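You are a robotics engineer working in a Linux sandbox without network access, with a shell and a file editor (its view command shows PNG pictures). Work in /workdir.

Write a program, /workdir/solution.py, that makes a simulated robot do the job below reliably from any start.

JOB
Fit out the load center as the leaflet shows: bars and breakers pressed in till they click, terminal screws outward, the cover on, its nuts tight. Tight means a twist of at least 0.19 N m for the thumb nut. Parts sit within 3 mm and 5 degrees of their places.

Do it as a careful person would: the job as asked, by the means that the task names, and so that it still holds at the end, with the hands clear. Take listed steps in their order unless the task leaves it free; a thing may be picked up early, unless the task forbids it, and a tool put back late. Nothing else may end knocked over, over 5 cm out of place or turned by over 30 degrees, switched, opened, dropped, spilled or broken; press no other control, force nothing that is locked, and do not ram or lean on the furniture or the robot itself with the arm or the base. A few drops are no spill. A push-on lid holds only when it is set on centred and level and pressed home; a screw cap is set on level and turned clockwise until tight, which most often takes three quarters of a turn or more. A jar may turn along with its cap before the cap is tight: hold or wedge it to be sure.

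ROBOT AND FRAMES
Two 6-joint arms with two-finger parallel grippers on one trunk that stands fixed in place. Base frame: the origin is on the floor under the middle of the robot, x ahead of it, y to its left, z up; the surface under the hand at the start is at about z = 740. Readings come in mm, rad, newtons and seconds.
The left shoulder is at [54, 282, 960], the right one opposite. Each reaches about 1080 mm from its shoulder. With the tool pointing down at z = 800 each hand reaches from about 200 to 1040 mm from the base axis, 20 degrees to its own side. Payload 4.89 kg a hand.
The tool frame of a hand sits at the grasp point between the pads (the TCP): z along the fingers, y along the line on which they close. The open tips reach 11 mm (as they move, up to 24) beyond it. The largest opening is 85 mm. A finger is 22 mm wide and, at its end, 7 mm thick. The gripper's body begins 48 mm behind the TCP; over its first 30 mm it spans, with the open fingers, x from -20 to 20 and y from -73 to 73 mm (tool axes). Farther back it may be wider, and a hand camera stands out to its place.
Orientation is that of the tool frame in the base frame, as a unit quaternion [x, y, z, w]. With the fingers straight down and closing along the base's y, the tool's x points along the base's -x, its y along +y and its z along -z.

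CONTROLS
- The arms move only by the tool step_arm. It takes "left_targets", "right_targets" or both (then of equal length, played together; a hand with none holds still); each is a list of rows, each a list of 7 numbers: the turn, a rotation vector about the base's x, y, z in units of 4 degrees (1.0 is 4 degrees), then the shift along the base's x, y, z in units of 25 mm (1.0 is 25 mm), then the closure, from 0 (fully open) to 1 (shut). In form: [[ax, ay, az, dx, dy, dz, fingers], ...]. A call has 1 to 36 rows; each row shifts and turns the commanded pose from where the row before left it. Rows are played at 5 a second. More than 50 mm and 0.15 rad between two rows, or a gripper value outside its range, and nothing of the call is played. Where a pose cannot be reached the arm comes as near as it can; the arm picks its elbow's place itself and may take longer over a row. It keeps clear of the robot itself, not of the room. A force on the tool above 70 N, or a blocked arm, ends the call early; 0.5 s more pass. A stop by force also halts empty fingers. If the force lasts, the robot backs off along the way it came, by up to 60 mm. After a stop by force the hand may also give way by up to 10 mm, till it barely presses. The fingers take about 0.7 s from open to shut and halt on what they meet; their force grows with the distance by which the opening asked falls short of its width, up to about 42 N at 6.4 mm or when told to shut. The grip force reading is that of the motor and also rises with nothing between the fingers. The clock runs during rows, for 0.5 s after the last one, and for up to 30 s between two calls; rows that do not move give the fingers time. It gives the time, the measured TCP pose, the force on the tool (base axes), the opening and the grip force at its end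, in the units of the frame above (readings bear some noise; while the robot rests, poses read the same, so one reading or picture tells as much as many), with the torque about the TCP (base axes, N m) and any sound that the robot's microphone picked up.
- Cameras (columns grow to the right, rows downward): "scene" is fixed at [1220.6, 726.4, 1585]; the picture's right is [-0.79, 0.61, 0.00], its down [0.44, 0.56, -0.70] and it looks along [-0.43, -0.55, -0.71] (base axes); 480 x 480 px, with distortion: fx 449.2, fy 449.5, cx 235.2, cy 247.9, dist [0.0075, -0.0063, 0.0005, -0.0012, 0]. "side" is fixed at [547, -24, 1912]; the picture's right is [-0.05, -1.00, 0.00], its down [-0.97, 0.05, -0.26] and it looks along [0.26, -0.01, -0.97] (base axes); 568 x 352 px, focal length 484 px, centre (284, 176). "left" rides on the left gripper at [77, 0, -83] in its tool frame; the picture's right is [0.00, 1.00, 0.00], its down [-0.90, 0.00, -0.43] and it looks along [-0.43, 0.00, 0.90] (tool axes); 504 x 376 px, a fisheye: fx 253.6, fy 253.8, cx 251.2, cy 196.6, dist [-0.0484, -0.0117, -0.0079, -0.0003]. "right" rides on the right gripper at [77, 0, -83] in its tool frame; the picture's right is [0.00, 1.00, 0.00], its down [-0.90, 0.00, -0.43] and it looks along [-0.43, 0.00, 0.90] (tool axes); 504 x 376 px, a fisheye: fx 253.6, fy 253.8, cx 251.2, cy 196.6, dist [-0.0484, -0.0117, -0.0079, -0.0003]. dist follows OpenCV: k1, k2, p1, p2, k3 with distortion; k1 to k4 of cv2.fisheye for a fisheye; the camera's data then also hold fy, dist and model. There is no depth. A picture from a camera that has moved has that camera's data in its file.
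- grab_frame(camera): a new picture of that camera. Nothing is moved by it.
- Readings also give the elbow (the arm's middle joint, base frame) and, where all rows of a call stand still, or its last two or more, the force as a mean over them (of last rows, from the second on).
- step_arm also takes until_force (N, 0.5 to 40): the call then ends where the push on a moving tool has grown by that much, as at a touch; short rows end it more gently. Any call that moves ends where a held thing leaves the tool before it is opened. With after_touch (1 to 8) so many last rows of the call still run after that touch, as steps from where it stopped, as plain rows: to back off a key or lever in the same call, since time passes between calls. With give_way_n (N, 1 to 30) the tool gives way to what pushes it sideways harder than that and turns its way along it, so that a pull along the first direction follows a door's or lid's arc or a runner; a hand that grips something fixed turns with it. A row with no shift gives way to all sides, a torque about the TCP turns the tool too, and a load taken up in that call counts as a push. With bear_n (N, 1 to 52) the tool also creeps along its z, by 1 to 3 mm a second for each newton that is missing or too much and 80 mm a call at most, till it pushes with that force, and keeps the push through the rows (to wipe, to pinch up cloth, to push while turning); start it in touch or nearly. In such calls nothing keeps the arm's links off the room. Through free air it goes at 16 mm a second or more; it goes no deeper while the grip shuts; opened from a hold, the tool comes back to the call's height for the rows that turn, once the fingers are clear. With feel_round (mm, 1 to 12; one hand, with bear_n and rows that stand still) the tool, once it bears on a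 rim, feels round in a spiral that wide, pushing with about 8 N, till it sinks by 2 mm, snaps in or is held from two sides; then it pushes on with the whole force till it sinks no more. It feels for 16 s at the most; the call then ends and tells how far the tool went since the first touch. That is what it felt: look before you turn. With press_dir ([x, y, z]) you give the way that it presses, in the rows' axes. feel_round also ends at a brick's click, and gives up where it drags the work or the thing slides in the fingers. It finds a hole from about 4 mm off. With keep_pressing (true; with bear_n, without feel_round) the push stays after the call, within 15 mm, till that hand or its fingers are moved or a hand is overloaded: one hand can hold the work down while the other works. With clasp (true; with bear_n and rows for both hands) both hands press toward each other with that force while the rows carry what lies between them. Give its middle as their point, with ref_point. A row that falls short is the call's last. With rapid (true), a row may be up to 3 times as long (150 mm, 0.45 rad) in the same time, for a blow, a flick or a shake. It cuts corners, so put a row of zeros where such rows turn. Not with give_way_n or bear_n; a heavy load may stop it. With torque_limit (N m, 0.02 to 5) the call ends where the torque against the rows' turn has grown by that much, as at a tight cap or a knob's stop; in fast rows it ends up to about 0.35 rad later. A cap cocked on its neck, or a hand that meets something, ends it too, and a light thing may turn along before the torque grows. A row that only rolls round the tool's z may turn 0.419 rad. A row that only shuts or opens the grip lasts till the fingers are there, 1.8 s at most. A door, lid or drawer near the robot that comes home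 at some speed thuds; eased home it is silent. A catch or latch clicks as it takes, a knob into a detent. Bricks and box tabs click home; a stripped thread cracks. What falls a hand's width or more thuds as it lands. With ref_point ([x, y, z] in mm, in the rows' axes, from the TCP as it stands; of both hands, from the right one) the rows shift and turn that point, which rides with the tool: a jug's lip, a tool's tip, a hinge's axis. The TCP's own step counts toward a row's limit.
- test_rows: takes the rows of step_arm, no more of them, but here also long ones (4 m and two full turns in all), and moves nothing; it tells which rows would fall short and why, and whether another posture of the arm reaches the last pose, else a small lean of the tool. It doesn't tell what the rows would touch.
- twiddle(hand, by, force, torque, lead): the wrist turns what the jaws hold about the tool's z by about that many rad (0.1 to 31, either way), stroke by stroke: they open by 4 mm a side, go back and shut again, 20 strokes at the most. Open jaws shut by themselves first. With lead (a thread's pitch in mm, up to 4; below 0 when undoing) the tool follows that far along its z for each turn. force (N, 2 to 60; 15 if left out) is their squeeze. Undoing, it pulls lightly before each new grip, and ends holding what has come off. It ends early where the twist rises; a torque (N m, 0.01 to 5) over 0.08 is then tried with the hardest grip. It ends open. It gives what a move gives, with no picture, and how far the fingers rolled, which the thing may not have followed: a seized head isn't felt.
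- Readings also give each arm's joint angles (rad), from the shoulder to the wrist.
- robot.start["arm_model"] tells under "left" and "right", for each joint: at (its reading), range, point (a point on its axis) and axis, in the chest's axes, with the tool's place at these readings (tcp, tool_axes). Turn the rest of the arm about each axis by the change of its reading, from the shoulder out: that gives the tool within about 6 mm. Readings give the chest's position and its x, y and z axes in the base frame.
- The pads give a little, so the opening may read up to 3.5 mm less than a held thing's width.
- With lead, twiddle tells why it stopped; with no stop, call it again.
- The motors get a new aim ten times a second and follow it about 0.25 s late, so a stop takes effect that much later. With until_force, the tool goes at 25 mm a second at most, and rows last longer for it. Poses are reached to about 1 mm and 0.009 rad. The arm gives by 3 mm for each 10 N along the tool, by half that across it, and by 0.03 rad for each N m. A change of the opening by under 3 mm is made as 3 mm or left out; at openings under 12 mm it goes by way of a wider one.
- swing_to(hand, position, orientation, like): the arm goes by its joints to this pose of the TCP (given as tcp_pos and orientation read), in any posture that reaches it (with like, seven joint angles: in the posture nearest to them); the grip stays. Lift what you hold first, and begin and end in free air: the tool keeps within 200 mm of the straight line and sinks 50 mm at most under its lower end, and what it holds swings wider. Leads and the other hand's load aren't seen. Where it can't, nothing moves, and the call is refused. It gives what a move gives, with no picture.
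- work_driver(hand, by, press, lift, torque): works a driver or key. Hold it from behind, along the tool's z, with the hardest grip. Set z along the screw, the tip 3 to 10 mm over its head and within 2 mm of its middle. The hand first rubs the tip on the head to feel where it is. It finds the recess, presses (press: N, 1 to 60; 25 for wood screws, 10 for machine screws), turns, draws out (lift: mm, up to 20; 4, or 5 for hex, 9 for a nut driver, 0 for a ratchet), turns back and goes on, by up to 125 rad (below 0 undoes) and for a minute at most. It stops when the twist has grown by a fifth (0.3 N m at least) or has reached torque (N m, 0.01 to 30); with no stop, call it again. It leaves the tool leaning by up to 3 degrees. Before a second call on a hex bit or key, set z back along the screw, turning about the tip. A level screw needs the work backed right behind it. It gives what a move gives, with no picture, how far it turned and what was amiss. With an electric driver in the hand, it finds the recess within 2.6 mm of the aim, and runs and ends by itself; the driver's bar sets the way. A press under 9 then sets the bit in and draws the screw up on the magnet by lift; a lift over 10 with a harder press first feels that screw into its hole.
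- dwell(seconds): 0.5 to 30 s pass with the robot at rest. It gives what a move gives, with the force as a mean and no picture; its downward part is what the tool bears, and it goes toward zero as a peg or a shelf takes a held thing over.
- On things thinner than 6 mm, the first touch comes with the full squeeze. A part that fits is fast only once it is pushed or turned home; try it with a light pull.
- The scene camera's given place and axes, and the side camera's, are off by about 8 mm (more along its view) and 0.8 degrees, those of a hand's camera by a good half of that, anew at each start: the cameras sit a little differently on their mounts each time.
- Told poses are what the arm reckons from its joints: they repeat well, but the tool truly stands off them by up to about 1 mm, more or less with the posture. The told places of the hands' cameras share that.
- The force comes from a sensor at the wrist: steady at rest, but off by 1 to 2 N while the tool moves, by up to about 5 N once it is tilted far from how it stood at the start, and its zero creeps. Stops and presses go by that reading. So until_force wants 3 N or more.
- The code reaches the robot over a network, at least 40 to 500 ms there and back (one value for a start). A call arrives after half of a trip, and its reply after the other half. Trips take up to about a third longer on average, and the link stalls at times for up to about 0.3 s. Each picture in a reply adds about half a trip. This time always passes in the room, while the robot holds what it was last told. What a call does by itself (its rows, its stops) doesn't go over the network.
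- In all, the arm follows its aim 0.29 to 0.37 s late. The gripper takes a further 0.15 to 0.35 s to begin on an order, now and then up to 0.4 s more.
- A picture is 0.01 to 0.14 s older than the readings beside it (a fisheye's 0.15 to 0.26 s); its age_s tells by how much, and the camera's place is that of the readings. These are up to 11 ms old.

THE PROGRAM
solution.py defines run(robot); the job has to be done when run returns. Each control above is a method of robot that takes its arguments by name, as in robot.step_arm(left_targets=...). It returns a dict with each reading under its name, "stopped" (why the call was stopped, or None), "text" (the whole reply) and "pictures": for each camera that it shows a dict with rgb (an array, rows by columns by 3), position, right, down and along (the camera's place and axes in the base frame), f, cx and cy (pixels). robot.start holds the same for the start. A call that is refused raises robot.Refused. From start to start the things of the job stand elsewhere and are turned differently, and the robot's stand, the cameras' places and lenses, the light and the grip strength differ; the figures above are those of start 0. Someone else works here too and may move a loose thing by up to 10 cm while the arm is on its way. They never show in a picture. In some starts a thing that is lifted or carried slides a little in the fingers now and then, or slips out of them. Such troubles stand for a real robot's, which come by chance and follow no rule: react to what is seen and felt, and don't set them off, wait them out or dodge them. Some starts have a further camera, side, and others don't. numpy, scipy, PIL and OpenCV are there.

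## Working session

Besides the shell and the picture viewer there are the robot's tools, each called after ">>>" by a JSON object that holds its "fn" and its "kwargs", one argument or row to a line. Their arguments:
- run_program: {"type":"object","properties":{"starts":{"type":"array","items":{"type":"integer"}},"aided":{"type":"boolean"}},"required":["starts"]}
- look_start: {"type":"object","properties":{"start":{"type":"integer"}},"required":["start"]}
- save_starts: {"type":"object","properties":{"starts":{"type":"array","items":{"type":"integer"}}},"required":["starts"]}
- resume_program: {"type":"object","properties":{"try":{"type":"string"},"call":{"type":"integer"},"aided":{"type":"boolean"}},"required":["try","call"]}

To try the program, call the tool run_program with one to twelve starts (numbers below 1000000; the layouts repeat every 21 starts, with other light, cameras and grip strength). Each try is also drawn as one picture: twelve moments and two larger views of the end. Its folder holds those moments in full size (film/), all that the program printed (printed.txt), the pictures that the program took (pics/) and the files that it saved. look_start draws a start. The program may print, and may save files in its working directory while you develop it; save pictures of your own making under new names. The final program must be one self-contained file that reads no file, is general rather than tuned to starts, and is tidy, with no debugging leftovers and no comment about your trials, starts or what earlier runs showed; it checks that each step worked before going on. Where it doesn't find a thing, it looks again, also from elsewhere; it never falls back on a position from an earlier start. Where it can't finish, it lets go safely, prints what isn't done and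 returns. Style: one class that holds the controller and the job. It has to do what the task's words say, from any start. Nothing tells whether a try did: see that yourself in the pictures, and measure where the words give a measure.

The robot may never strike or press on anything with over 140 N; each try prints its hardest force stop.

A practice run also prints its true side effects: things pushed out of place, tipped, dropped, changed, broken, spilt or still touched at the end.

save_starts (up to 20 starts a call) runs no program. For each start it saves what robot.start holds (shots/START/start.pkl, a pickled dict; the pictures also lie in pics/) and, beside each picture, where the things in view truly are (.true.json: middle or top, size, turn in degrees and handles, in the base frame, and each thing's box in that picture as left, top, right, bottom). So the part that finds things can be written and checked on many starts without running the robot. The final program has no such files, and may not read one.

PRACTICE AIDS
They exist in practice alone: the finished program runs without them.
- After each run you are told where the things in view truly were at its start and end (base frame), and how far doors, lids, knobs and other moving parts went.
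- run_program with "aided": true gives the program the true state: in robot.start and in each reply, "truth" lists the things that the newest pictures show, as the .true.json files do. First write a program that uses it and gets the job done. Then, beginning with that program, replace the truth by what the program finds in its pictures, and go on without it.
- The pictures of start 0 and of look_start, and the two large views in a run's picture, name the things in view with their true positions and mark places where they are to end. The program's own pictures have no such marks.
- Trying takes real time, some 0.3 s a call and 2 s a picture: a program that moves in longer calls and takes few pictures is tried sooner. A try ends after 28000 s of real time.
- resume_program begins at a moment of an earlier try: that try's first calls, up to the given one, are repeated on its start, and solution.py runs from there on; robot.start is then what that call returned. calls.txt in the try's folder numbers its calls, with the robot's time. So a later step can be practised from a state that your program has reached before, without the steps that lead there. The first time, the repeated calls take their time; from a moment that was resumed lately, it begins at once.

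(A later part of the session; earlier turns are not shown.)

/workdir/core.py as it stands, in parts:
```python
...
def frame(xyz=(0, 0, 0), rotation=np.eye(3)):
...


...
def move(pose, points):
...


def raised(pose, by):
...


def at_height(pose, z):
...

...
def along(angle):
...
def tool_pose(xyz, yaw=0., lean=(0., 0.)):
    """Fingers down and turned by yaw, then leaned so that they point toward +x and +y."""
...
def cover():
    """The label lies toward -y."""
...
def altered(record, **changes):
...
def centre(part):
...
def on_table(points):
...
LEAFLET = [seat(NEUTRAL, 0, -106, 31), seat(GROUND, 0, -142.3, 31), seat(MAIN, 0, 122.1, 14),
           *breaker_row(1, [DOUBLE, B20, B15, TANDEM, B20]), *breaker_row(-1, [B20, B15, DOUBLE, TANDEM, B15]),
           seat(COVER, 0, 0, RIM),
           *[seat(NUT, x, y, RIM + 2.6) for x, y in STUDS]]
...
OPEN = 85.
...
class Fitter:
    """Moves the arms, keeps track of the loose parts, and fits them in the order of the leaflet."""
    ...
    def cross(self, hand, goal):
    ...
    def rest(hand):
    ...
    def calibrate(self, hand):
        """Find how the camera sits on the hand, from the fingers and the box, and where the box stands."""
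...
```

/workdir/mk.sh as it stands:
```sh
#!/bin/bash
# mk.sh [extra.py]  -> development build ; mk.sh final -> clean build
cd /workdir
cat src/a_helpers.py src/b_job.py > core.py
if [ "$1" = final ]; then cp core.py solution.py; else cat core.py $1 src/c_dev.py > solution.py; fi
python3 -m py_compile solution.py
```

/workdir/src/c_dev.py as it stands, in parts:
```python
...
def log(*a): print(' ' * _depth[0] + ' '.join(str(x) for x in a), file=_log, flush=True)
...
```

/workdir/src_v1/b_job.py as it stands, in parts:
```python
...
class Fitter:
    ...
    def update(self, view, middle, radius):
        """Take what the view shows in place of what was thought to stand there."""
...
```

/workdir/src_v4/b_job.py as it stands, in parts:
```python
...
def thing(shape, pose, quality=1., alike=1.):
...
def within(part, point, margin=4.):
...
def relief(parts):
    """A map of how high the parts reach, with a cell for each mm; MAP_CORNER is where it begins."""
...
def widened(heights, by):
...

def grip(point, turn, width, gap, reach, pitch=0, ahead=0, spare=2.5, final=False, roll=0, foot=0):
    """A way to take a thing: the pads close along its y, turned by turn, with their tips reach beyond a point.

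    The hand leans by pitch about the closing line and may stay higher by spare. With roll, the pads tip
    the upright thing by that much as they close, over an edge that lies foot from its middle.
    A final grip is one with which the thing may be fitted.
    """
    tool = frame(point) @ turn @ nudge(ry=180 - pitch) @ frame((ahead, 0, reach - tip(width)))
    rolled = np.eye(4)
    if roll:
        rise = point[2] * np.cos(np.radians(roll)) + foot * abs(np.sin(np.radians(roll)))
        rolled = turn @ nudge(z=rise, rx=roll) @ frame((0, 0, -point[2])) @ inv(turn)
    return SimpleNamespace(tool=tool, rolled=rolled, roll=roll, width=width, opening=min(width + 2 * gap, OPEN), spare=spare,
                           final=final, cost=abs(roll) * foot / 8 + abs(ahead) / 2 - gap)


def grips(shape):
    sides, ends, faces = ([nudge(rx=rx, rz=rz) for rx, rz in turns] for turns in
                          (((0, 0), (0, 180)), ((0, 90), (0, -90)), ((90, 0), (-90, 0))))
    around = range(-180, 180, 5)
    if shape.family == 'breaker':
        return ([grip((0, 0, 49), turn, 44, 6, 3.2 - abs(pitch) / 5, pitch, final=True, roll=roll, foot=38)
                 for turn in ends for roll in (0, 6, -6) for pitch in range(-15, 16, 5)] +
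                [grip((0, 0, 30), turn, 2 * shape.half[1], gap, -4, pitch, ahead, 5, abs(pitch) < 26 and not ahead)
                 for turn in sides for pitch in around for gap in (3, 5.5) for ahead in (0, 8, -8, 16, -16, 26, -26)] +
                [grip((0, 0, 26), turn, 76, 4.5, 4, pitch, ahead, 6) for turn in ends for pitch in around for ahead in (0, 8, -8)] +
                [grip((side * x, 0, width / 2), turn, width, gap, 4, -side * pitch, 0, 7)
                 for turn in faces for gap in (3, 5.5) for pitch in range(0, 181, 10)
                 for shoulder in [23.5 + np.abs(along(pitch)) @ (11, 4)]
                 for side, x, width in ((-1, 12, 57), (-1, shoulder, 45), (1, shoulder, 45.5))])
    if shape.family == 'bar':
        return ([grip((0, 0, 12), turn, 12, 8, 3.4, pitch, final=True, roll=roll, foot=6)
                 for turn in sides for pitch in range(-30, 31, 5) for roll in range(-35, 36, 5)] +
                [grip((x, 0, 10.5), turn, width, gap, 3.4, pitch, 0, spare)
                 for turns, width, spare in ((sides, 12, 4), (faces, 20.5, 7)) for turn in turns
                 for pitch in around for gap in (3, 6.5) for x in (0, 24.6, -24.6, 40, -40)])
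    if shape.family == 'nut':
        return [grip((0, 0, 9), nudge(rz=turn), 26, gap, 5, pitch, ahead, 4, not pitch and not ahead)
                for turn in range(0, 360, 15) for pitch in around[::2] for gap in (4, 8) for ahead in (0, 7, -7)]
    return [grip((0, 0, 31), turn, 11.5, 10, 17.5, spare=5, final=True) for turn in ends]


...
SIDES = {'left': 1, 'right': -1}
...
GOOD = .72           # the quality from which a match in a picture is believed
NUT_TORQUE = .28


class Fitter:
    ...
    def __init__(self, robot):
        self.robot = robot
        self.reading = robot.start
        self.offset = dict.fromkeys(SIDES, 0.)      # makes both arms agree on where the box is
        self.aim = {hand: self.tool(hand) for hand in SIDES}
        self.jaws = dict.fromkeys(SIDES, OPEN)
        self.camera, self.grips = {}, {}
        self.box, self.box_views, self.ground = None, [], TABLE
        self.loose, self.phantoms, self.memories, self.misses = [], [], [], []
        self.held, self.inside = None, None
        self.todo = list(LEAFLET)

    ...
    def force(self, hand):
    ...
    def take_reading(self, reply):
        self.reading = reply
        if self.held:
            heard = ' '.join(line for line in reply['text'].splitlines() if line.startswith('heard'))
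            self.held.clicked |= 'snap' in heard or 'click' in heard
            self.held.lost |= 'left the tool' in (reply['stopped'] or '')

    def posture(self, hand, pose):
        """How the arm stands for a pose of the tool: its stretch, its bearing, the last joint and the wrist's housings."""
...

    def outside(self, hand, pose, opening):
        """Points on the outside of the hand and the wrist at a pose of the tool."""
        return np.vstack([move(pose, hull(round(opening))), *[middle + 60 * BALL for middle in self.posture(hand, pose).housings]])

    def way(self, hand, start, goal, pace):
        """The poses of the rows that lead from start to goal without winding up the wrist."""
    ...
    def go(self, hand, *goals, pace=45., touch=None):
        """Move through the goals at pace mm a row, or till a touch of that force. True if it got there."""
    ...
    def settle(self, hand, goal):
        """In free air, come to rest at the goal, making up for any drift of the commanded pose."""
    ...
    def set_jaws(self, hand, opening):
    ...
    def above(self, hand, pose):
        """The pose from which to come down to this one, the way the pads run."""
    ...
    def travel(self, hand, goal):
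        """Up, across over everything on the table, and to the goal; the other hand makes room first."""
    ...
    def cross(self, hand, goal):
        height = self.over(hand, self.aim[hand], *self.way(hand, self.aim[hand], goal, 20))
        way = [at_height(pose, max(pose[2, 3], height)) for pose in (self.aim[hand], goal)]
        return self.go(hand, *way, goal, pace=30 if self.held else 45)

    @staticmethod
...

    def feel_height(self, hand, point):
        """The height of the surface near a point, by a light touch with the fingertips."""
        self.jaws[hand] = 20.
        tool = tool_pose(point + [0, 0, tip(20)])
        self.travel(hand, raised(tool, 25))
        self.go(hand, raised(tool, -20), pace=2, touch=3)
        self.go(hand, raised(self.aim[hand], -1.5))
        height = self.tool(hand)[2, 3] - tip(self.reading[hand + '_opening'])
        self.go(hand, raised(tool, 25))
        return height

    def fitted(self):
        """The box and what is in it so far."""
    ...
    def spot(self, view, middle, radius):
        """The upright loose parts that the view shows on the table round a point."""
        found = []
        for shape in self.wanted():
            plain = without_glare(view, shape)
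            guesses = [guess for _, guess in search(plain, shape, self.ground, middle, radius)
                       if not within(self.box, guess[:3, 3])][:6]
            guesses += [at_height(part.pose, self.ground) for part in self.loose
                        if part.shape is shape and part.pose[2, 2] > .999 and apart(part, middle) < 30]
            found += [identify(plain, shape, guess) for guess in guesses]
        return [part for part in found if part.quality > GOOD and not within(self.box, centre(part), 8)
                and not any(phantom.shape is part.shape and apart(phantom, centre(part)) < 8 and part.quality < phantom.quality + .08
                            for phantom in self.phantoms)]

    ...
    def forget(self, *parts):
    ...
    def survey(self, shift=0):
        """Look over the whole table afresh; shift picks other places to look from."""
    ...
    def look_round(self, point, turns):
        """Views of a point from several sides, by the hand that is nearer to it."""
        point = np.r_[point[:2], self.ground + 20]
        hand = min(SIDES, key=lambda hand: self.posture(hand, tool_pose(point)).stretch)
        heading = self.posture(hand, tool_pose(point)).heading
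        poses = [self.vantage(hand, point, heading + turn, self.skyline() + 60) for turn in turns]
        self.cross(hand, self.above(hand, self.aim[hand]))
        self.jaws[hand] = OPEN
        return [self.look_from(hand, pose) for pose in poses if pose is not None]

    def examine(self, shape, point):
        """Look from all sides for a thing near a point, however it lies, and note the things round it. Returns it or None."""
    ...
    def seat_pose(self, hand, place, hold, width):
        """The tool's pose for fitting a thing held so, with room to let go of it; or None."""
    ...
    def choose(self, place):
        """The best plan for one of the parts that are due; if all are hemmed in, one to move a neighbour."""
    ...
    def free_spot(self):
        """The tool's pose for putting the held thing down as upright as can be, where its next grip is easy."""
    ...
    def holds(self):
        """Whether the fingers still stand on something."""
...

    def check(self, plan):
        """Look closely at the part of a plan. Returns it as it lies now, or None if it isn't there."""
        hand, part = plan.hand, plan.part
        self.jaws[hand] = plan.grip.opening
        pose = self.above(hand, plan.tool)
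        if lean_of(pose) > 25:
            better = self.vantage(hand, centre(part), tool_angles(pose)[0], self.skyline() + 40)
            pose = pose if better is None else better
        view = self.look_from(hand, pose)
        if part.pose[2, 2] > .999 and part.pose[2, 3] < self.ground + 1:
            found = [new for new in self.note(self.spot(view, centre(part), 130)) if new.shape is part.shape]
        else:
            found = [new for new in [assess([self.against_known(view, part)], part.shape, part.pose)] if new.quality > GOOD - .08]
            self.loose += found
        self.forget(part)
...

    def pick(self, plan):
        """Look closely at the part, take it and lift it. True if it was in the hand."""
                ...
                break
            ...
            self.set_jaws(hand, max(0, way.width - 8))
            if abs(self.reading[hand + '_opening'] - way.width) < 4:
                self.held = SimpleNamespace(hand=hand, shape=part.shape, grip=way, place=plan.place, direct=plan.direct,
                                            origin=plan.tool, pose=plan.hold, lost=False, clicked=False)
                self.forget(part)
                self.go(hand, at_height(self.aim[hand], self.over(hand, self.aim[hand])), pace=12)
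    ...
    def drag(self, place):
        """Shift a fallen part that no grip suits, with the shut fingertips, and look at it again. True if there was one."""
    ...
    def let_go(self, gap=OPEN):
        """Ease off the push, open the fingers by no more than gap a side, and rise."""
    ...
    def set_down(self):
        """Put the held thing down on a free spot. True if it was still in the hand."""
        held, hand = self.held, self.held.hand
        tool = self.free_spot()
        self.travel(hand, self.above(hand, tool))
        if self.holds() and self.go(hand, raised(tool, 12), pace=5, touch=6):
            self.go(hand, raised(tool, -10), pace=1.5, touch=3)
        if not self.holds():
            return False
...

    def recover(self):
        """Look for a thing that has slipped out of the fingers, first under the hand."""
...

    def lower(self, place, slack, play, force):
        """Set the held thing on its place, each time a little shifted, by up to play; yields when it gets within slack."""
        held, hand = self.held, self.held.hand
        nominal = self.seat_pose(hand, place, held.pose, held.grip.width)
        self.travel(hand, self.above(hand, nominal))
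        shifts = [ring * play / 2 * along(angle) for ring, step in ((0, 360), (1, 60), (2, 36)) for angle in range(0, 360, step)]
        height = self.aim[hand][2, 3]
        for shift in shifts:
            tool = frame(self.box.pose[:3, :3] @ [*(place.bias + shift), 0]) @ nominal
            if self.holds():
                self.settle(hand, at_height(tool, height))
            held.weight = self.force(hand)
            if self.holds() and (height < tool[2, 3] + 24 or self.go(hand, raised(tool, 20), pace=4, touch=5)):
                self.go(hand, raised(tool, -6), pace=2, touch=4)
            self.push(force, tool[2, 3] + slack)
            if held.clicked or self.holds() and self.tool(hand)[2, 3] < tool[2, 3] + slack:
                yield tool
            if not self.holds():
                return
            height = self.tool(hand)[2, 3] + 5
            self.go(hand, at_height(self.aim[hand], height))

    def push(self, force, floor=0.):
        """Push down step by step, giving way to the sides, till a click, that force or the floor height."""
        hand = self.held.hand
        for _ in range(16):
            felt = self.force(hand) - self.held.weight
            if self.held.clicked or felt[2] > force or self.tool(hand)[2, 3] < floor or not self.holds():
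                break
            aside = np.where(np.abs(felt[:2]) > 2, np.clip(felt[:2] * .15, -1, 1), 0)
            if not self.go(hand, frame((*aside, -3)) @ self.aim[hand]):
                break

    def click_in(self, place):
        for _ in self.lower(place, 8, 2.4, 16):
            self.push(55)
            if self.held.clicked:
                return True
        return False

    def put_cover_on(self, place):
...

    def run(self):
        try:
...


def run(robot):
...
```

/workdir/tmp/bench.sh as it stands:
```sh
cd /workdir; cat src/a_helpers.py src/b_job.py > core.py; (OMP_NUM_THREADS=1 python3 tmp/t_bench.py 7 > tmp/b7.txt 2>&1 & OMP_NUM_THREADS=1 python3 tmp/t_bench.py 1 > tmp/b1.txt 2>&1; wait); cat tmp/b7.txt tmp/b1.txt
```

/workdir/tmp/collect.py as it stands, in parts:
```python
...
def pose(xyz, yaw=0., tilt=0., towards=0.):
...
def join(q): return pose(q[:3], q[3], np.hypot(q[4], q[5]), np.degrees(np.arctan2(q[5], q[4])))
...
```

View /workdir/tmp/m1.png

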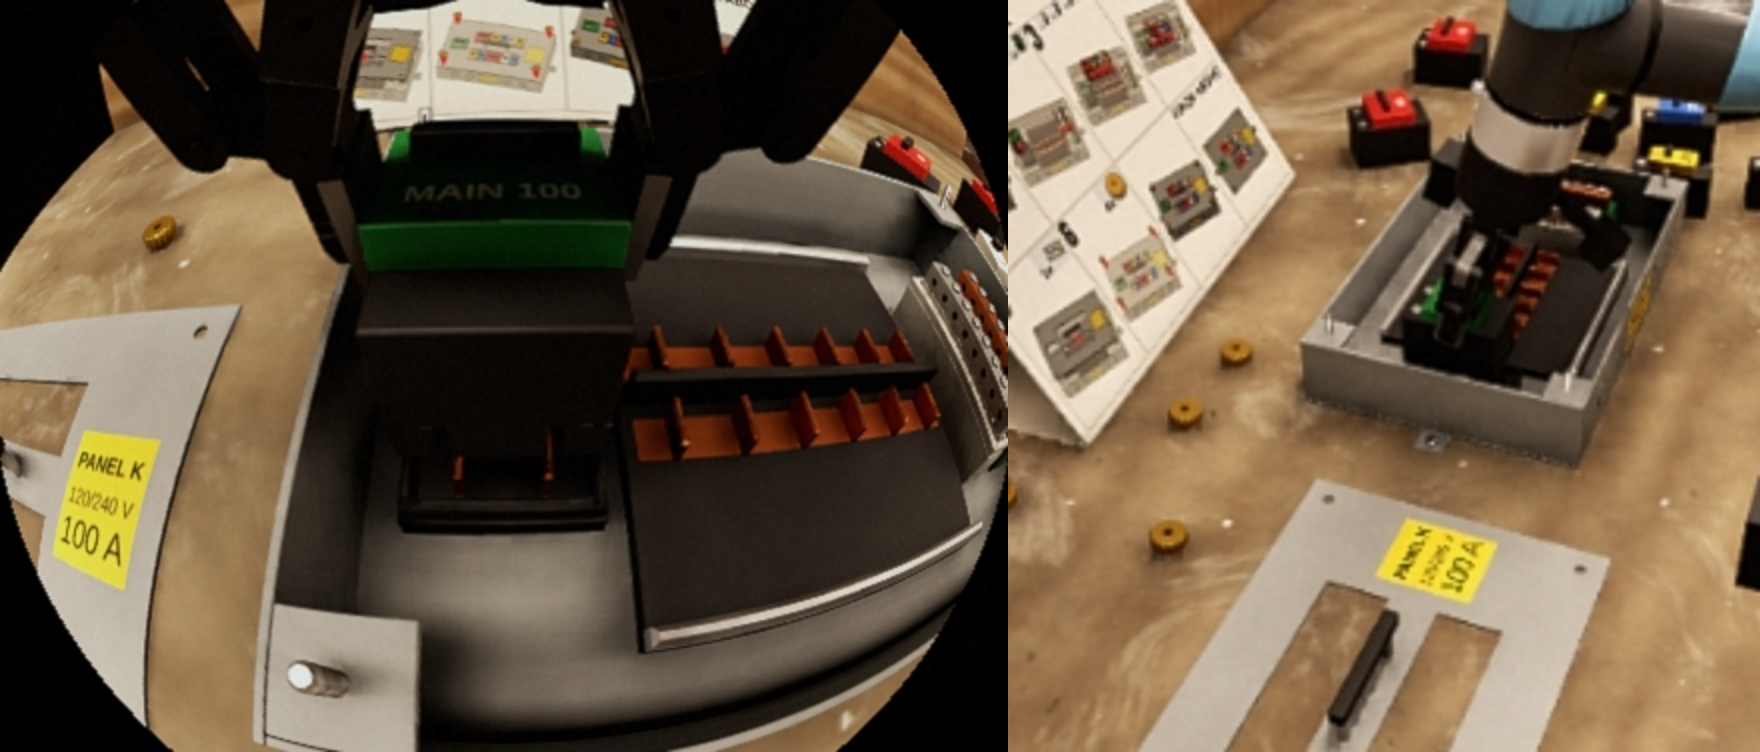

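View /workdir/runs/017_start3/film/07_1145s.png

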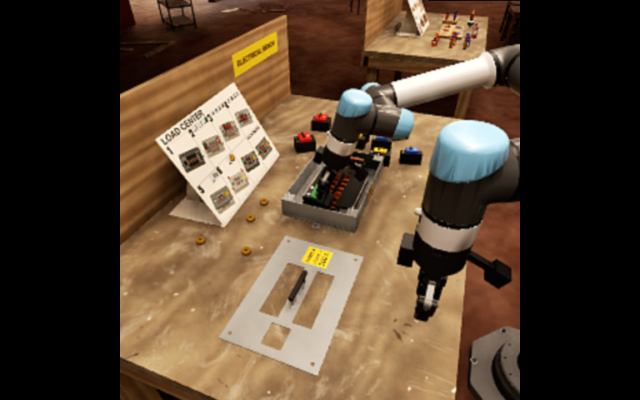

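```bash
cd /workdir && python3 - <<'E'
s=open('src/b_job.py').read()
def rep(a,b,n=1):
    global s
    assert s.count(a)==n,(s.count(a),a)
    s=s.replace(a,b)
rep("""        return ([grip((0, 0, 49), turn, 44, 6, 3.2 - abs(pitch) / 5, pitch, final=True, roll=roll, foot=38)
                 for turn in ends for roll in (0, 6, -6) for pitch in range(-15, 16, 5)] +""",
"""        return ([grip((0, 0, 49), turn, 44, 6, 3.2 - abs(pitch) / 5, pitch, final=True)
                 for turn in ends for pitch in range(-15, 16, 5)] +""")
rep("def grip(point, turn, width, gap, reach, pitch=0, ahead=0, spare=2.5, final=False, roll=0, foot=0):","def grip(point, turn, width, gap, reach, pitch=0, ahead=0, spare=2.5, final=False, roll=0):")
rep("""With roll, the pads tip
    the upright thing by that much as they close, over an edge that lies foot from its middle.
    A final grip is one with which the thing may be fitted.""","""With roll, the pads tip
    the upright thing over its edge by that much as they close. With a final grip it may be fitted.""")
rep("foot * abs(np.sin(np.radians(roll)))","width / 2 * abs(np.sin(np.radians(roll)))")
rep("cost=abs(roll) * foot / 8 + abs(ahead) / 2 - gap","cost=abs(roll) + abs(ahead) / 2 - gap")
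rep("final=True, roll=roll, foot=6)","final=True, roll=roll)")
rep("""        return [part for part in found if part.quality > GOOD and not within(self.box, centre(part), 8)
""","""        return [part for part in found if part.quality > GOOD and on_table(centre(part)) and not within(self.box, centre(part), 8)
""")
rep("""        self.held, self.inside = None, None
""","""        self.held, self.inside, self.clicked, self.jams = None, None, False, 0
""")
rep("""        self.reading = reply
        if self.held:
            heard = ' '.join(line for line in reply['text'].splitlines() if line.startswith('heard'))
            self.held.clicked |= 'snap' in heard or 'click' in heard
            self.held.lost""","""        self.reading = reply
        heard = ' '.join(line for line in reply['text'].splitlines() if line.startswith('heard'))
        self.clicked |= 'snap' in heard or 'click' in heard
        if self.held:
            self.held.lost""")
rep("""        return self.go(hand, *way, goal, pace=30 if self.held else 45)
""","""        if not self.held:
            return self.go(hand, *way, goal)
        return self.go(hand, *way, pace=30) and self.go(hand, goal, pace=5, touch=7)
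""")
rep('''    def feel_height(self, hand, point):
        """The height of the surface near a point, by a light touch with the fingertips."""
        self.jaws[hand] = 20.
        tool = tool_pose(point + [0, 0, tip(20)])
        self.travel(hand, raised(tool, 25))
        self.go(hand, raised(tool, -20), pace=2, touch=3)
        self.go(hand, raised(self.aim[hand], -1.5))
        height = self.tool(hand)[2, 3] - tip(self.reading[hand + '_opening'])
        self.go(hand, raised(tool, 25))
        return height
''','''    def feel_height(self, hand, point, yaw=0, opening=20., press=0):
        """The height of the surface near a point, by a touch with the fingertips; with press, they then push on it."""
        self.jaws[hand] = opening
        tool = tool_pose(point + [0, 0, tip(opening)], yaw)
        self.travel(hand, raised(tool, 25))
        unloaded = self.force(hand)
        self.go(hand, raised(tool, -20), pace=2, touch=3)
        self.go(hand, raised(self.aim[hand], -1.5))
        height = self.tool(hand)[2, 3] - tip(self.reading[hand + '_opening'])
        if press:
            self.push(hand, unloaded, press, self.tool(hand)[2, 3] - 5)
        self.go(hand, raised(tool, 25))
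        return height
''')
rep("""        hand = min(SIDES, key=lambda hand: self.posture(hand, tool_pose(point)).stretch)
        heading = self.posture(hand, tool_pose(point)).heading
        poses""","""        hand = self.nearer_hand(point)
        heading = self.posture(hand, tool_pose(point)).heading
        poses""")
rep('''    def outside(self, hand, pose, opening):''','''    def nearer_hand(self, point):
        return min(SIDES, key=lambda hand: self.posture(hand, tool_pose(point)).stretch)

    def outside(self, hand, pose, opening):''')
rep('''    def check(self, plan):''','''    def holds_well(self):
        """Whether the fingers still stand as far apart as when they took the thing."""
        return self.holds() and abs(self.reading[self.held.hand + '_opening'] - self.held.width) < 2.5

    def check(self, plan):''')
rep("""            if abs(self.reading[hand + '_opening'] - way.width) < 4:
                self.held = SimpleNamespace(hand=hand, shape=part.shape, grip=way, place=plan.place, direct=plan.direct,
                                            origin=plan.tool, pose=plan.hold, lost=False, clicked=False)
""","""            width, lag = self.reading[hand + '_opening'], (inv(self.tool(hand)) @ plan.tool)[:3, 3] * [1, 0, 1]
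            if abs(width - way.width) < 4:
                self.held = SimpleNamespace(hand=hand, shape=part.shape, grip=way, place=plan.place, direct=plan.direct,
                                            origin=plan.tool, pose=frame(lag) @ plan.hold, width=width, lost=False)
""")
rep("""        tool = self.free_spot()
        self.travel(hand, self.above(hand, tool))
        if self.holds() and self.go(hand, raised(tool, 12), pace=5, touch=6):
            self.go(hand, raised(tool, -10), pace=1.5, touch=3)
""","""        sag = 0 if self.holds_well() else 30
        held.pose = frame((0, 0, sag)) @ held.pose
        tool = self.free_spot()
        if self.travel(hand, self.above(hand, tool)) and self.go(hand, raised(tool, 12), pace=5, touch=6):
            self.go(hand, raised(tool, -10 - sag), pace=1.5, touch=3)
""")
i=s.index("    def lower(self, place, slack, play, force):"); j=s.index("    def run(self):")
s=s[:i]+'''    def lower(self, place, slack, play, force):
        """Set the held thing on its place, each time a little shifted, by up to play, till it sinks to within slack.

        Returns the tool's pose with the thing home, or None if it doesn't go in.
        """
        held, hand = self.held, self.held.hand
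        nominal = self.seat_pose(hand, place, held.pose, held.grip.width)
        if nominal is None or not self.travel(hand, self.above(hand, nominal)):
            return None
        height, self.clicked = self.aim[hand][2, 3], False
        for shift in [ring * play / 2 * along(angle) for ring, step in ((0, 360), (1, 60), (2, 36)) for angle in range(0, 360, step)]:
            tool = frame(self.box.pose[:3, :3] @ [*(place.bias + shift), 0]) @ nominal
            if self.holds_well():
                self.settle(hand, at_height(tool, height))
            held.weight = self.force(hand)
            if self.holds_well() and (height < tool[2, 3] + 24 or self.go(hand, raised(tool, 20), pace=4, touch=5)):
                self.go(hand, raised(tool, -6), pace=2, touch=4)
            if self.holds_well():
                self.push(hand, held.weight, force, tool[2, 3] + slack)
            if self.clicked or self.holds_well() and self.tool(hand)[2, 3] < tool[2, 3] + slack:
                return tool
            if not self.holds_well():
                break
            height = self.tool(hand)[2, 3] + 5
            self.go(hand, at_height(self.aim[hand], height))
        return None

    def push(self, hand, unloaded, force, floor):
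        """Push down step by step, giving way to the sides, till a click, that force or the floor height."""
        for _ in range(20):
            felt = self.force(hand) - unloaded
            aside = np.where(np.abs(felt[:2]) > 2, np.clip(felt[:2] * .15, -1, 1), 0)
            if (self.clicked or felt[2] > force or self.tool(hand)[2, 3] < floor
                    or not self.go(hand, frame((*aside, -3)) @ self.aim[hand])):
                break

    def click_in(self, place):
        """Press the held thing in. If it doesn't click in a second grip either, let go and press on its top."""
        held, tool = self.held, self.lower(place, 8, 2.4, 16)
        if tool is None:
            return False
        self.push(held.hand, held.weight, CLICK_FORCE, tool[2, 3] - 3)
        self.jams += not self.clicked
        if self.jams > 1 and not self.clicked:
            self.let_go(3)
            top = move(self.box.pose @ place.pose, (-14, 0, 2 * place.shape.half[2]))
            self.feel_height(self.nearer_hand(top), top, 90, 0., CLICK_FORCE)
            if not self.clicked:
                self.examine(place.shape, top)
        return self.clicked

    def put_cover_on(self, place):
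        held, tool = self.held, self.lower(place, 7, 2, 8)
        if tool is None:
            return False
        self.push(held.hand, held.weight, 8, tool[2, 3] - 6)
        return self.holds_well()

    def twist(self, hand):
        """Turn a nut on, stroke by stroke. True once it has taken the torque."""
        for _ in range(5):
            self.take_reading(self.robot.twiddle(hand=hand, by=31, force=15, torque=NUT_TORQUE, lead=1.))
            self.aim[hand], self.jaws[hand] = self.tool(hand), self.reading[hand + '_opening']
            if self.reading['stopped']:
                break
        return 'rose to the torque' in (self.reading['stopped'] or '')

    def screw_on(self, place):
        """Set the nut on its stud, run it down till it is tight, and feel that it sits on the cover."""
        hand, tool = self.held.hand, self.lower(place, 13, 1.8, 6)
        if tool is None:
            return False
        self.go(hand, raised(tool, -2), pace=2, touch=3)
        self.held, top = None, move(self.box.pose @ place.pose, 2 * NUT.middle)
        for _ in range(3):
            tight = self.twist(hand)
            self.go(hand, raised(self.aim[hand], 30), pace=10)
            excess = self.feel_height(hand, top) - top[2]
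            if tight and abs(excess) < 2.5:
                return True
            self.set_jaws(hand, 36.)
            self.go(hand, at_height(tool, self.aim[hand][2, 3]))
            if not (-2.5 < excess < 14 and self.go(hand, raised(tool, excess), pace=4, touch=6)):
                break
        self.examine(NUT, top)
        return False

    def fit(self, place):
        """Fetch a part for the place and fit it. True once it is fast."""
        method = {'cover': self.put_cover_on, 'nut': self.screw_on}.get(place.shape.family, self.click_in)
        shifts, self.inside, self.misses, self.jams = [0, 50, -50], widened(relief(self.fitted()), 2), [], 0
        for _ in range(16):
            plan = self.choose(place)
            if plan is None:
                if self.drag(place):
                    continue
                if not shifts:
                    return False
                self.survey(shifts.pop(0))
            elif self.pick(plan):
                if self.holds_well() and self.held.direct and method(place):
                    if self.held:
                        self.let_go(3)
                    return True
                if self.held and not (self.holds() and self.set_down()):
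                    self.recover()
        return False

'''+s[j:]
rep("NUT_TORQUE = .28\n","CLICK_FORCE = 55\nNUT_TORQUE = .28\n")
open('src/b_job.py','w').write(s)
E
grep '^ *\. ' runs/017_start2/log.txt | awk '$2>=655 && $2<=672' | cut -c1-330;  grep '^ *\. ' runs/017_start2/log.txt | awk '$2>=608 && $2<=648' | cut -c1-130
```

```text
  . 655 step l n3 u [905.3 384.8 792.    9.1  -0.1  -0. ] F [ 0.8  0.4 -1.1] op 25.9 
  . 656 step l n14 u [722.5 150.4 860.7 -14.8   0.1  -0.1] F [ 0.9  0.2 -1. ] op 25.9 
  . 657 step l n1 u [721.6 150.9 860.9 -14.8   0.1  -0.1] F [ 0.8  0.1 -0.7] op 25.9 
  . 658 step l n3 u5 [721.8 150.8 851.4 -14.8   0.1  -0.1] F [ 0.6  0.3 -0.6] op 25.9 
  . 659 step l n14 u4 [722.1 151.2 847.5 -14.8   0.1  -0.1] F [ 0.7  0.4 -1.1] op 25.9 TOUCH
  . 660 step l n1 u [722.1 151.2 844.6 -14.8   0.1  -0.1] F [ 0.6  0.  -0.6] op 25.9 
  . 661 step l n8 u3 [722.4 151.7 839.9 -14.8   0.1  -0. ] F [0.8 0.  0.5] op 25.9 TOUCH
   . 662 twid l n0 u [ 722.6  151.1  836.9 -164.6    0.1   -0.1] F [ 0.5 -0.1 -0.4] op 38.3  fingers rolled: 18.326 strokes: 7
   . 663 twid l n0 u [ 723.1  151.9  834.8 -164.8    0.2   -1.1] F [ 0.4  0.1 -1. ] op 38.9  fingers rolled: 15.708 strokes: 6
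   . 664 twid l n0 u [723.4 151.9 833.9  21.8   0.5  -0.4] F [ 0.4  0.  -0.9] op 39.2 the twist at the wrist rose to the torque asked for fingers rolled: 3.944 strokes: 4
   . 665 step l n6 u [723.  150.7 866.6   0.2  -0.3  -0.2] F [ 0.5  0.1 -1.2] op 20.0 
   . 666 step l n23 u3 [722.6 150.8 842.6   0.2  -0.3  -0.2] F [0.1 0.1 0.7] op 20.0 TOUCH
   . 667 step l n1 u [722.7 150.8 842.6   0.3  -0.2  -0.2] F [0.2 0.1 2.5] op 20.0 
   . 668 step l n1 u [722.8 150.6 867.5   0.2  -0.3  -0.2] F [ 0.3  0.1 -0.7] op 20.0 
  . 669 step l n1 u [722.9 150.5 867.4   0.2  -0.3  -0.2] F [ 0.2  0.  -0.7] op 20.0 
  . 670 step l n1 u [722.9 150.5 867.4   0.2  -0.3  -0.2] F [ 0.3 -0.2 -0.7] op 32.1 
  . 671 step l n1 u [722.7 150.8 874.    0.2  -0.3  -0.2] F [ 0.5 -0.1 -1.1] op 32.1 
   . 672 step l n12 u [1052.5  402.1  875.4   -8.5   19.5   -3.3] F [ 1.  -0.4 -1. ] op 42.1 
  . 608 step l n16 u6 [746.6 392.9 778.1  85.7  -0.2   0.1] F [ 0.3  0.3 -0.1] op 31.3 
  . 609 step l n1 u [746.6 392.9 778.3  85.5  -0.1   0.1] F [-0.1  0.4 -0.1] op 11.6 
  . 610 step l n3 u [746.5 392.8 802.8  85.7  -0.2   0.3] F [ 0.5 -0.4 -6.3] op 11.6 
  . 611 step l n18 u [820.5  -0.8 871.4  89.8  -0.2   0.3] F [ 0.5  0.5 -5.7] op 11.6 
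  . 612 step l n1 u [820.8  -0.5 871.8  89.9  -0.2   0.3] F [ 0.5  0.4 -5.5] op 11.6 
  . 613 step l n4 u5 [821.   -0.7 859.7  89.9  -0.2   0.3] F [ 0.4 -0.1 -5.2] op 11.6 
  . 614 step l n14 u4 [820.8  -0.6 846.2  89.8  -0.1  -0.4] F [ 0.4  0.  -4.7] op 11.9 TOUCH
  . 615 step l n1 u [821.   -0.9 846.2  90.    0.   -0.3] F [0.  0.1 0.8] op 11.9 
  . 616 step l n1 u [821.   -0.9 846.2  90.    0.1  -0.2] F [-1.   1.1  6.9] op 11.9 
  . 617 step l n1 u [821.   -0.8 850.6  89.8   0.1   0.2] F [ 0.6  0.1 -6.1] op 11.9 
  . 618 step l n1 u [821.4  -0.7 850.8  90.   -0.2   0.2] F [-1.2  0.1 -5.7] op 11.9 
  . 619 step l n10 u4 [821.3  -0.8 847.8  90.   -0.2   0.2] F [-0.8 -0.1 -5.6] op 11.9 TOUCH
  . 620 step l n1 u [821.3  -0.9 846.3  90.   -0.1  -0.1] F [-0.9  0.6 -2.5] op 11.9 
  . 621 step l n1 u [821.3  -0.9 846.3  90.    0.    0. ] F [-2.1  1.   4.2] op 11.9 
  . 622 step l n1 u [821.5  -1.  851.1  90.   -0.1   0.2] F [ 0.4  0.  -6. ] op 11.9 
  . 623 step l n1 u [821.4  -0.3 850.9  90.   -0.2   0.2] F [-0.3 -0.5 -6.2] op 11.9 
  . 624 step l n10 u4 [821.3  -0.2 846.4  90.   -0.2   0. ] F [-0.2  0.1 -4.1] op 11.9 TOUCH
  . 625 step l n1 u [821.3  -0.5 846.3  90.    0.   -0. ] F [-1.6 -2.1  0.5] op 11.9 
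  . 626 step l n1 u [821.3  -0.4 846.3  90.    0.   -0. ] F [-1.6  0.5  6.2] op 11.9 
  . 627 step l n1 u [821.4   0.5 851.3  90.   -0.1   0.2] F [-0.2  0.1 -5.7] op 11.9 
  . 628 step l n1 u [820.6   0.3 851.3  90.   -0.1   0.2] F [ 0.4  0.  -6.1] op 11.9 
  . 629 step l n1 u [820.6   0.3 851.4  90.   -0.1   0.2] F [ 0.7 -0.1 -6. ] op 11.9 
  . 630 step l n1 u [819.4   0.  850.7  90.   -0.1   0.2] F [ 0.7  0.  -6.2] op 11.9 
  . 631 step l n10 u4 [819.6  -0.3 846.2  90.    0.    0.2] F [ 0.5  0.2 -5.2] op 11.9 TOUCH
  . 632 step l n1 u [819.4  -0.4 846.2  90.    0.    0.2] F [ 2.  -0.2  0.8] op 11.9 
  . 633 step l n1 u [819.1  -0.3 846.2  90.    0.    0.2] F [-0.8  0.7  7.7] op 11.9 
  . 634 step l n1 u [818.8  -0.2 850.9  90.   -0.1   0.2] F [ 0.4 -0.1 -5.5] op 11.9 
  . 635 step l n1 u [818.8  -1.  851.4  90.    0.    0.3] F [ 0.8  0.2 -5.6] op 11.9 
  . 636 step l n10 u4 [819.1  -1.  846.5  90.   -0.1   0.2] F [ 0.5  0.6 -5.3] op 11.9 TOUCH
  . 637 step l n1 u [819.2  -1.1 846.4  90.    0.    0.2] F [-0.2  0.2  1.5] op 11.9 
  . 638 step l n1 u [819.2  -1.1 846.3  90.    0.    0.2] F [-0.6  0.8  7.2] op 11.9 
  . 639 step l n1 u [819.   -0.9 850.5  90.   -0.2   0.3] F [ 0.2 -0.3 -5.6] op 11.9 
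  . 640 step l n1 u [819.   -1.2 850.8  89.8  -0.2   0.3] F [ 0.8  2.2 -6. ] op 11.9 
  . 641 step l n10 u4 [818.9  -1.2 847.3  90.   -0.1   0.2] F [ 0.4  1.6 -6.1] op 11.9 TOUCH
  . 642 step l n1 u [818.9  -1.1 846.5  90.    0.    0.3] F [-0.2  4.6 -0.6] op 11.9 
  . 643 step l n1 u [819.   -1.  846.   90.    0.    0.2] F [-1.4  2.6  1.9] op 11.9 
  . 644 step l n1 u [819.   -1.  846.   90.    0.    0.2] F [-2.4  3.   7.8] op 11.9 
  . 645 step l n1 u [819.   -1.  846.   90.    0.    0.2] F [ 0.2  1.3 -3.4] op 11.9 
  . 646 step l n1 u [819.1  -1.5 845.7  90.    0.    0.2] F [ 0.7  0.3 -0.4] op 17.3 
  . 647 step l n1 u [819.1  -1.6 858.4  90.    0.    0.2] F [ 0.3  0.3 -1.1] op 17.3 
   . 648 step l n15 u [905.8 385.3 873.5   8.9  -0.1  -0. ] F [ 0.2 -0.2 -0.7] op 42.4 
```

```bash
cd /workdir && python3 - <<'E'
s=open('src/b_job.py').read()
def rep(a,b,n=1):
    global s
    assert s.count(a)==n,(s.count(a),a)
    s=s.replace(a,b)
rep("""        return self.go(hand, *way, pace=30) and self.go(hand, goal, pace=5, touch=7)
""","""        self.go(hand, *way, pace=30)
        return self.holds() and self.go(hand, goal, pace=5, touch=7)
""")
rep("""        if self.travel(hand, self.above(hand, tool)) and self.go(hand, raised(tool, 12), pace=5, touch=6):
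""","""        self.travel(hand, self.above(hand, tool))
        if self.holds() and self.go(hand, raised(tool, 12), pace=5, touch=6):
""")
rep("""        if self.jams > 1 and not self.clicked:
            self.let_go(3)
            top = move(self.box.pose @ place.pose, (-14, 0, 2 * place.shape.half[2]))
            self.feel_height(self.nearer_hand(top), top, 90, 0., CLICK_FORCE)
            if not self.clicked:
                self.examine(place.shape, top)
        return self.clicked

    def put_cover_on(self, place):
        held, tool = self.held, self.lower(place, 7, 2, 8)
        if tool is None:
            return False
        self.push(held.hand, held.weight, 8, tool[2, 3] - 6)
        return self.holds_well()
""",'''        if not self.clicked and self.jams < 2:
            return False
        self.let_go(3)
        top = move(self.box.pose @ place.pose, (-14, 0, 2 * place.shape.half[2]))
        if not self.clicked:
            self.feel_height(self.nearer_hand(top), top, 90, 0., CLICK_FORCE)
        if self.clicked:
            return True
        self.examine(place.shape, top)
        return False

    def put_cover_on(self, place):
        """Lay the cover over the studs, and feel at two corners that it lies on the rim."""
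        held, tool = self.held, self.lower(place, 8, 2, 8)
        if tool is None:
            return False
        self.push(held.hand, held.weight, 8, tool[2, 3] - 6)
        laid = thing(COVER, self.box.pose @ place.pose)
        self.loose.append(laid)
        self.let_go(3)
        points = move(laid.pose, [(60, 130, 2.6), (-60, -130, 2.6)])
        if all(self.feel_height(self.nearer_hand(point), point) < point[2] + 2.5 for point in points):
            self.forget(laid)
            return True
        self.examine(COVER, centre(laid))
        return False
''')
rep("""                    if self.held:
                        self.let_go(3)
                    return True
""","""                    return True
""")
open('src/b_job.py','w').write(s)
E
grep -n "clicked" src/b_job.py
```

```text
209:        self.held, self.inside, self.clicked, self.jams = None, None, False, 0
224:        self.clicked |= 'snap' in heard or 'click' in heard
762:        height, self.clicked = self.aim[hand][2, 3], False
772:            if self.clicked or self.holds_well() and self.tool(hand)[2, 3] < tool[2, 3] + slack:
785:            if (self.clicked or felt[2] > force or self.tool(hand)[2, 3] < floor
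795:        self.jams += not self.clicked
796:        if not self.clicked and self.jams < 2:
800:        if not self.clicked:
802:        if self.clicked:
```

```bash
cd /workdir && cat > tmp/e_fb.py <<'E'

DEV_MORE = ['drag', 'twist']; DEV_CAP = 3600
_rng = np.random.default_rng(); _quota = [0]; _flag = {}
def DEV_CUT(f, name, k):
    if name != 'step_arm' or not f.held or not _quota[0] or 'until_force' in k or not f.held.direct: return False
    rows = k.get(f.held.hand + '_targets')
    if not rows or len(rows) < 7 or np.abs(np.array(rows)[:, 3:5]).sum() < 3: return False
    _quota[0] -= 1; at = int(_rng.integers(max(1, len(rows) - 6), len(rows) - 1)); rows = rows[:at + 3]
    for row in rows[at:]: row[6] = max(0, 1 - (f.held.grip.width + 20) / OPEN)
    k[f.held.hand + '_targets'] = rows; f.jaws[f.held.hand] = min(OPEN, f.held.grip.width + 20)
    return True
_push, _lower, _twist = Fitter.push, Fitter.lower, Fitter.twist
def push(self, hand, unloaded, force, floor):
    if self.held and force > 50 and _flag.pop('weak', 0): self.jams = 1; force = 5
    return _push(self, hand, unloaded, force, floor)
def lower(self, place, slack, play, force):
    if _flag.pop('askew', 0): return _lower(self, altered(place, bias=np.array([3.5, 0])), 21, play, force) @ frame((0, 0, -17))
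    return _lower(self, place, slack, play, force)
def twist(self, hand):
    if _flag.pop('short', 0):
        self.take_reading(self.robot.twiddle(hand=hand, by=8, force=15, torque=NUT_TORQUE, lead=1.))
        self.aim[hand], self.jaws[hand] = self.tool(hand), self.reading[hand + '_opening']; return True
    return _twist(self, hand)
Fitter.push, Fitter.lower, Fitter.twist = push, lower, twist
def DEV_RUN(f):
    assert all(f.calibrate(hand) for hand in SIDES)
    while f.todo:
        n = len(LEAFLET) - len(f.todo); _flag.clear()
        _flag.update(weak=n in (0, 1, 2, 4), askew=n == 13, short=n == 14); _quota[0] = int(n in (15, 16))
        ok = f.fit(f.todo[0]); log('RESULT', ok, f.todo[0].shape.name)
        if not ok: print('failed', f.todo[0].shape.name, _calls[0]); break
        f.todo.pop(0)
    for hand in SIDES: f.cross(hand, f.rest(hand))
E
./mk.sh tmp/e_fb.py && python3 -m pyflakes core.py 2>/dev/null
```

```text
(no output)
```

>>> {"fn": "run_program", "kwargs": {
  "starts": [4,5],
  "aided": true
}}

```text
start 4: the program ran to its end; ended at 1188 s after 569 calls; force stops 0; side effects: none; picture: runs/020_start4/film.png
truly, at the start (base frame, mm): panel cover middle [756.0, 425.0, 759.0], turned -109.0 degrees; double breaker middle [1004.0, -154.0, 773.0], turned -92.0 degrees; branch breaker middle [882.0, -300.0, 773.0], turned -102.0 degrees; branch breaker middle [639.0, -321.0, 773.0], turned -61.0 degrees; branch breaker middle [837.0, -398.0, 773.0], turned -95.0 degrees; branch breaker middle [618.0, -189.0, 773.0], turned -82.0 degrees; branch breaker middle [668.0, -400.0, 773.0], turned -124.0 degrees; branch breaker middle [774.0, -246.0, 773.0], turned -74.0 degrees; double breaker middle [949.0, -430.0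, 773.0], turned -74.0 degrees; branch breaker middle [665.0, -260.0, 773.0], turned -95.0 degrees; branch breaker middle [845.0, -352.0, 773.0], turned -90.0 degrees; main breaker middle [1033.0, -304.0, 773.0], turned -57.0 degrees; neutral bar middle [953.0, 247.0, 750.0], turned 9.0 degrees; ground bar middle [970.0, 373.0, 750.0], turned -3.0 degrees; thumb nut middle [996.0, 147.0, 747.0], turned -112.0 degrees; thumb nut middle [1011.0, 270.0, 747.0], turned -105.0 degrees
truly, at the end (base frame, mm): panel cover middle [768.0, 351.0, 791.0], turned -107.0 degrees; double breaker middle [779.0, 0.0, 787.0], turned 90.0 degrees; branch breaker middle [861.0, -66.0, 787.0], turned -90.0 degrees; branch breaker middle [779.0, -66.0, 787.0], turned 90.0 degrees; branch breaker middle [779.0, -39.0, 787.0], turned 90.0 degrees; branch breaker middle [779.0, 65.0, 787.0], turned 89.0 degrees; branch breaker middle [861.0, -13.0, 787.0], turned -90.0 degrees; branch breaker middle [861.0, -39.0, 787.0], turned -90.0 degrees; double breaker middle [861.0, 52.0, 787.0], turned -90.0 degrees; branch breaker middle [779.0, 39.0, 787.0], turned 89.0 degrees; branch breaker middle [861.0, 13.0, 787.0], turned -90.0 degrees; main breaker middle [820.0, 122.0, 787.0], turned -90.0 degrees; neutral bar middle [820.0, -106.0, 781.0], turned 90.0 degrees; ground bar middle [820.0, -142.0, 781.0], turned 90.0 degrees; thumb nut middle [996.0, 147.0, 747.0], turned -112.0 degrees; thumb nut middle [1011.0, 270.0, 747.0], turned -105.0 degrees
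ne 1495, in g
    r = f(self, *a, **k); _depth[0] -= 1
  File "solution.py", line 1418, in fit
    if self.holds_well() and self.held.direct and method(place):
                                                  ~~~~~~^^^^^^^
  File "solution.py", line 1495, in g
    r = f(self, *a, **k); _depth[0] -= 1
  File "solution.py", line 1362, in put_cover_on
    held, tool = self.held, self.lower(place, 8, 2, 8)
                            ~~~~~~~~~~^^^^^^^^^^^^^^^^
  File "solution.py", line 1457, in lower
    if _flag.pop('askew', 0): return _lower(self, altered(place, bias=np.array([3.5, 0])), 21, play, force) @ frame((0, 0, -17))
                                     ~~~~~~~~~~~~~~~~~~~~~~~~~~~~~~~~~~~~~~~~~~~~~~~~~~~~~~~~~~~~~~~~~~~~~~~^~~~~~~~~~~~~~~~~~~~
ValueError: matmul: Input operand 0 does not have enough dimensions (has 0, gufunc core with signature (n?,k),(k,m?)->(n?,m?) requires 1)

left 5 pics 58 cpu 168 real 922

start 5: the program ran to its end; ended at 3605 s after 1372 calls; force stops 0; side effects: none; picture: runs/020_start5/film.png
truly, at the start (base frame, mm): panel cover middle [790.0, 420.0, 759.0], turned -84.0 degrees; double breaker middle [954.0, -242.0, 773.0], turned -99.0 degrees; branch breaker middle [845.0, -306.0, 773.0], turned -88.0 degrees; branch breaker middle [634.0, -242.0, 773.0], turned -100.0 degrees; branch breaker middle [838.0, -452.0, 773.0], turned -76.0 degrees; branch breaker middle [736.0, -212.0, 773.0], turned -84.0 degrees; branch breaker middle [645.0, -397.0, 773.0], turned -73.0 degrees; branch breaker middle [853.0, -253.0, 773.0], turned -104.0 degrees; double breaker middle [985.0, -419.0, 773.0], turned -90.0 degrees; branch breaker middle [751.0, -282.0, 773.0], turned -62.0 degrees; branch breaker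 middle [778.0, -368.0, 773.0], turned -100.0 degrees; main breaker middle [947.0, -340.0, 773.0], turned -81.0 degrees; neutral bar middle [961.0, 244.0, 750.0], turned -6.0 degrees; ground bar middle [953.0, 374.0, 750.0], turned -4.0 degrees; thumb nut middle [1024.0, 182.0, 747.0], turned -63.0 degrees; thumb nut middle [1015.0, 250.0, 747.0], turned -121.0 degrees
truly, at the end (base frame, mm): panel cover middle [819.0, 0.0, 821.0], turned -90.0 degrees; double breaker middle [861.0, 52.0, 787.0], turned -91.0 degrees; branch breaker middle [779.0, 65.0, 787.0], turned 90.0 degrees; branch breaker middle [779.0, 39.0, 787.0], turned 90.0 degrees; branch breaker middle [861.0, -39.0, 787.0], turned -90.0 degrees; branch breaker middle [861.0, 13.0, 787.0], turned -90.0 degrees; branch breaker middle [861.0, -13.0, 787.0], turned -90.0 degrees; branch breaker middle [779.0, -39.0, 787.0], turned 90.0 degrees; double breaker middle [779.0, 0.0, 787.0], turned 90.0 degrees; branch breaker middle [779.0, -66.0, 787.0], turned 90.0 degrees; branch breaker middle [861.0, -66.0, 787.0], turned -90.0 degrees; main breaker middle [820.0, 122.0, 787.0], turned -90.0 degrees; neutral bar middle [820.0, -106.0, 781.0], turned 90.0 degrees; ground bar middle [820.0, -142.0, 781.0], turned 89.0 degrees; thumb nut middle [917.0, -152.0, 812.0], turned -88.0 degrees; thumb nut middle [917.0, 152.0, 812.0], turned 162.0 degrees
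failed thumb nut 1370
left 1 pics 231 cpu 477 real 2595
```

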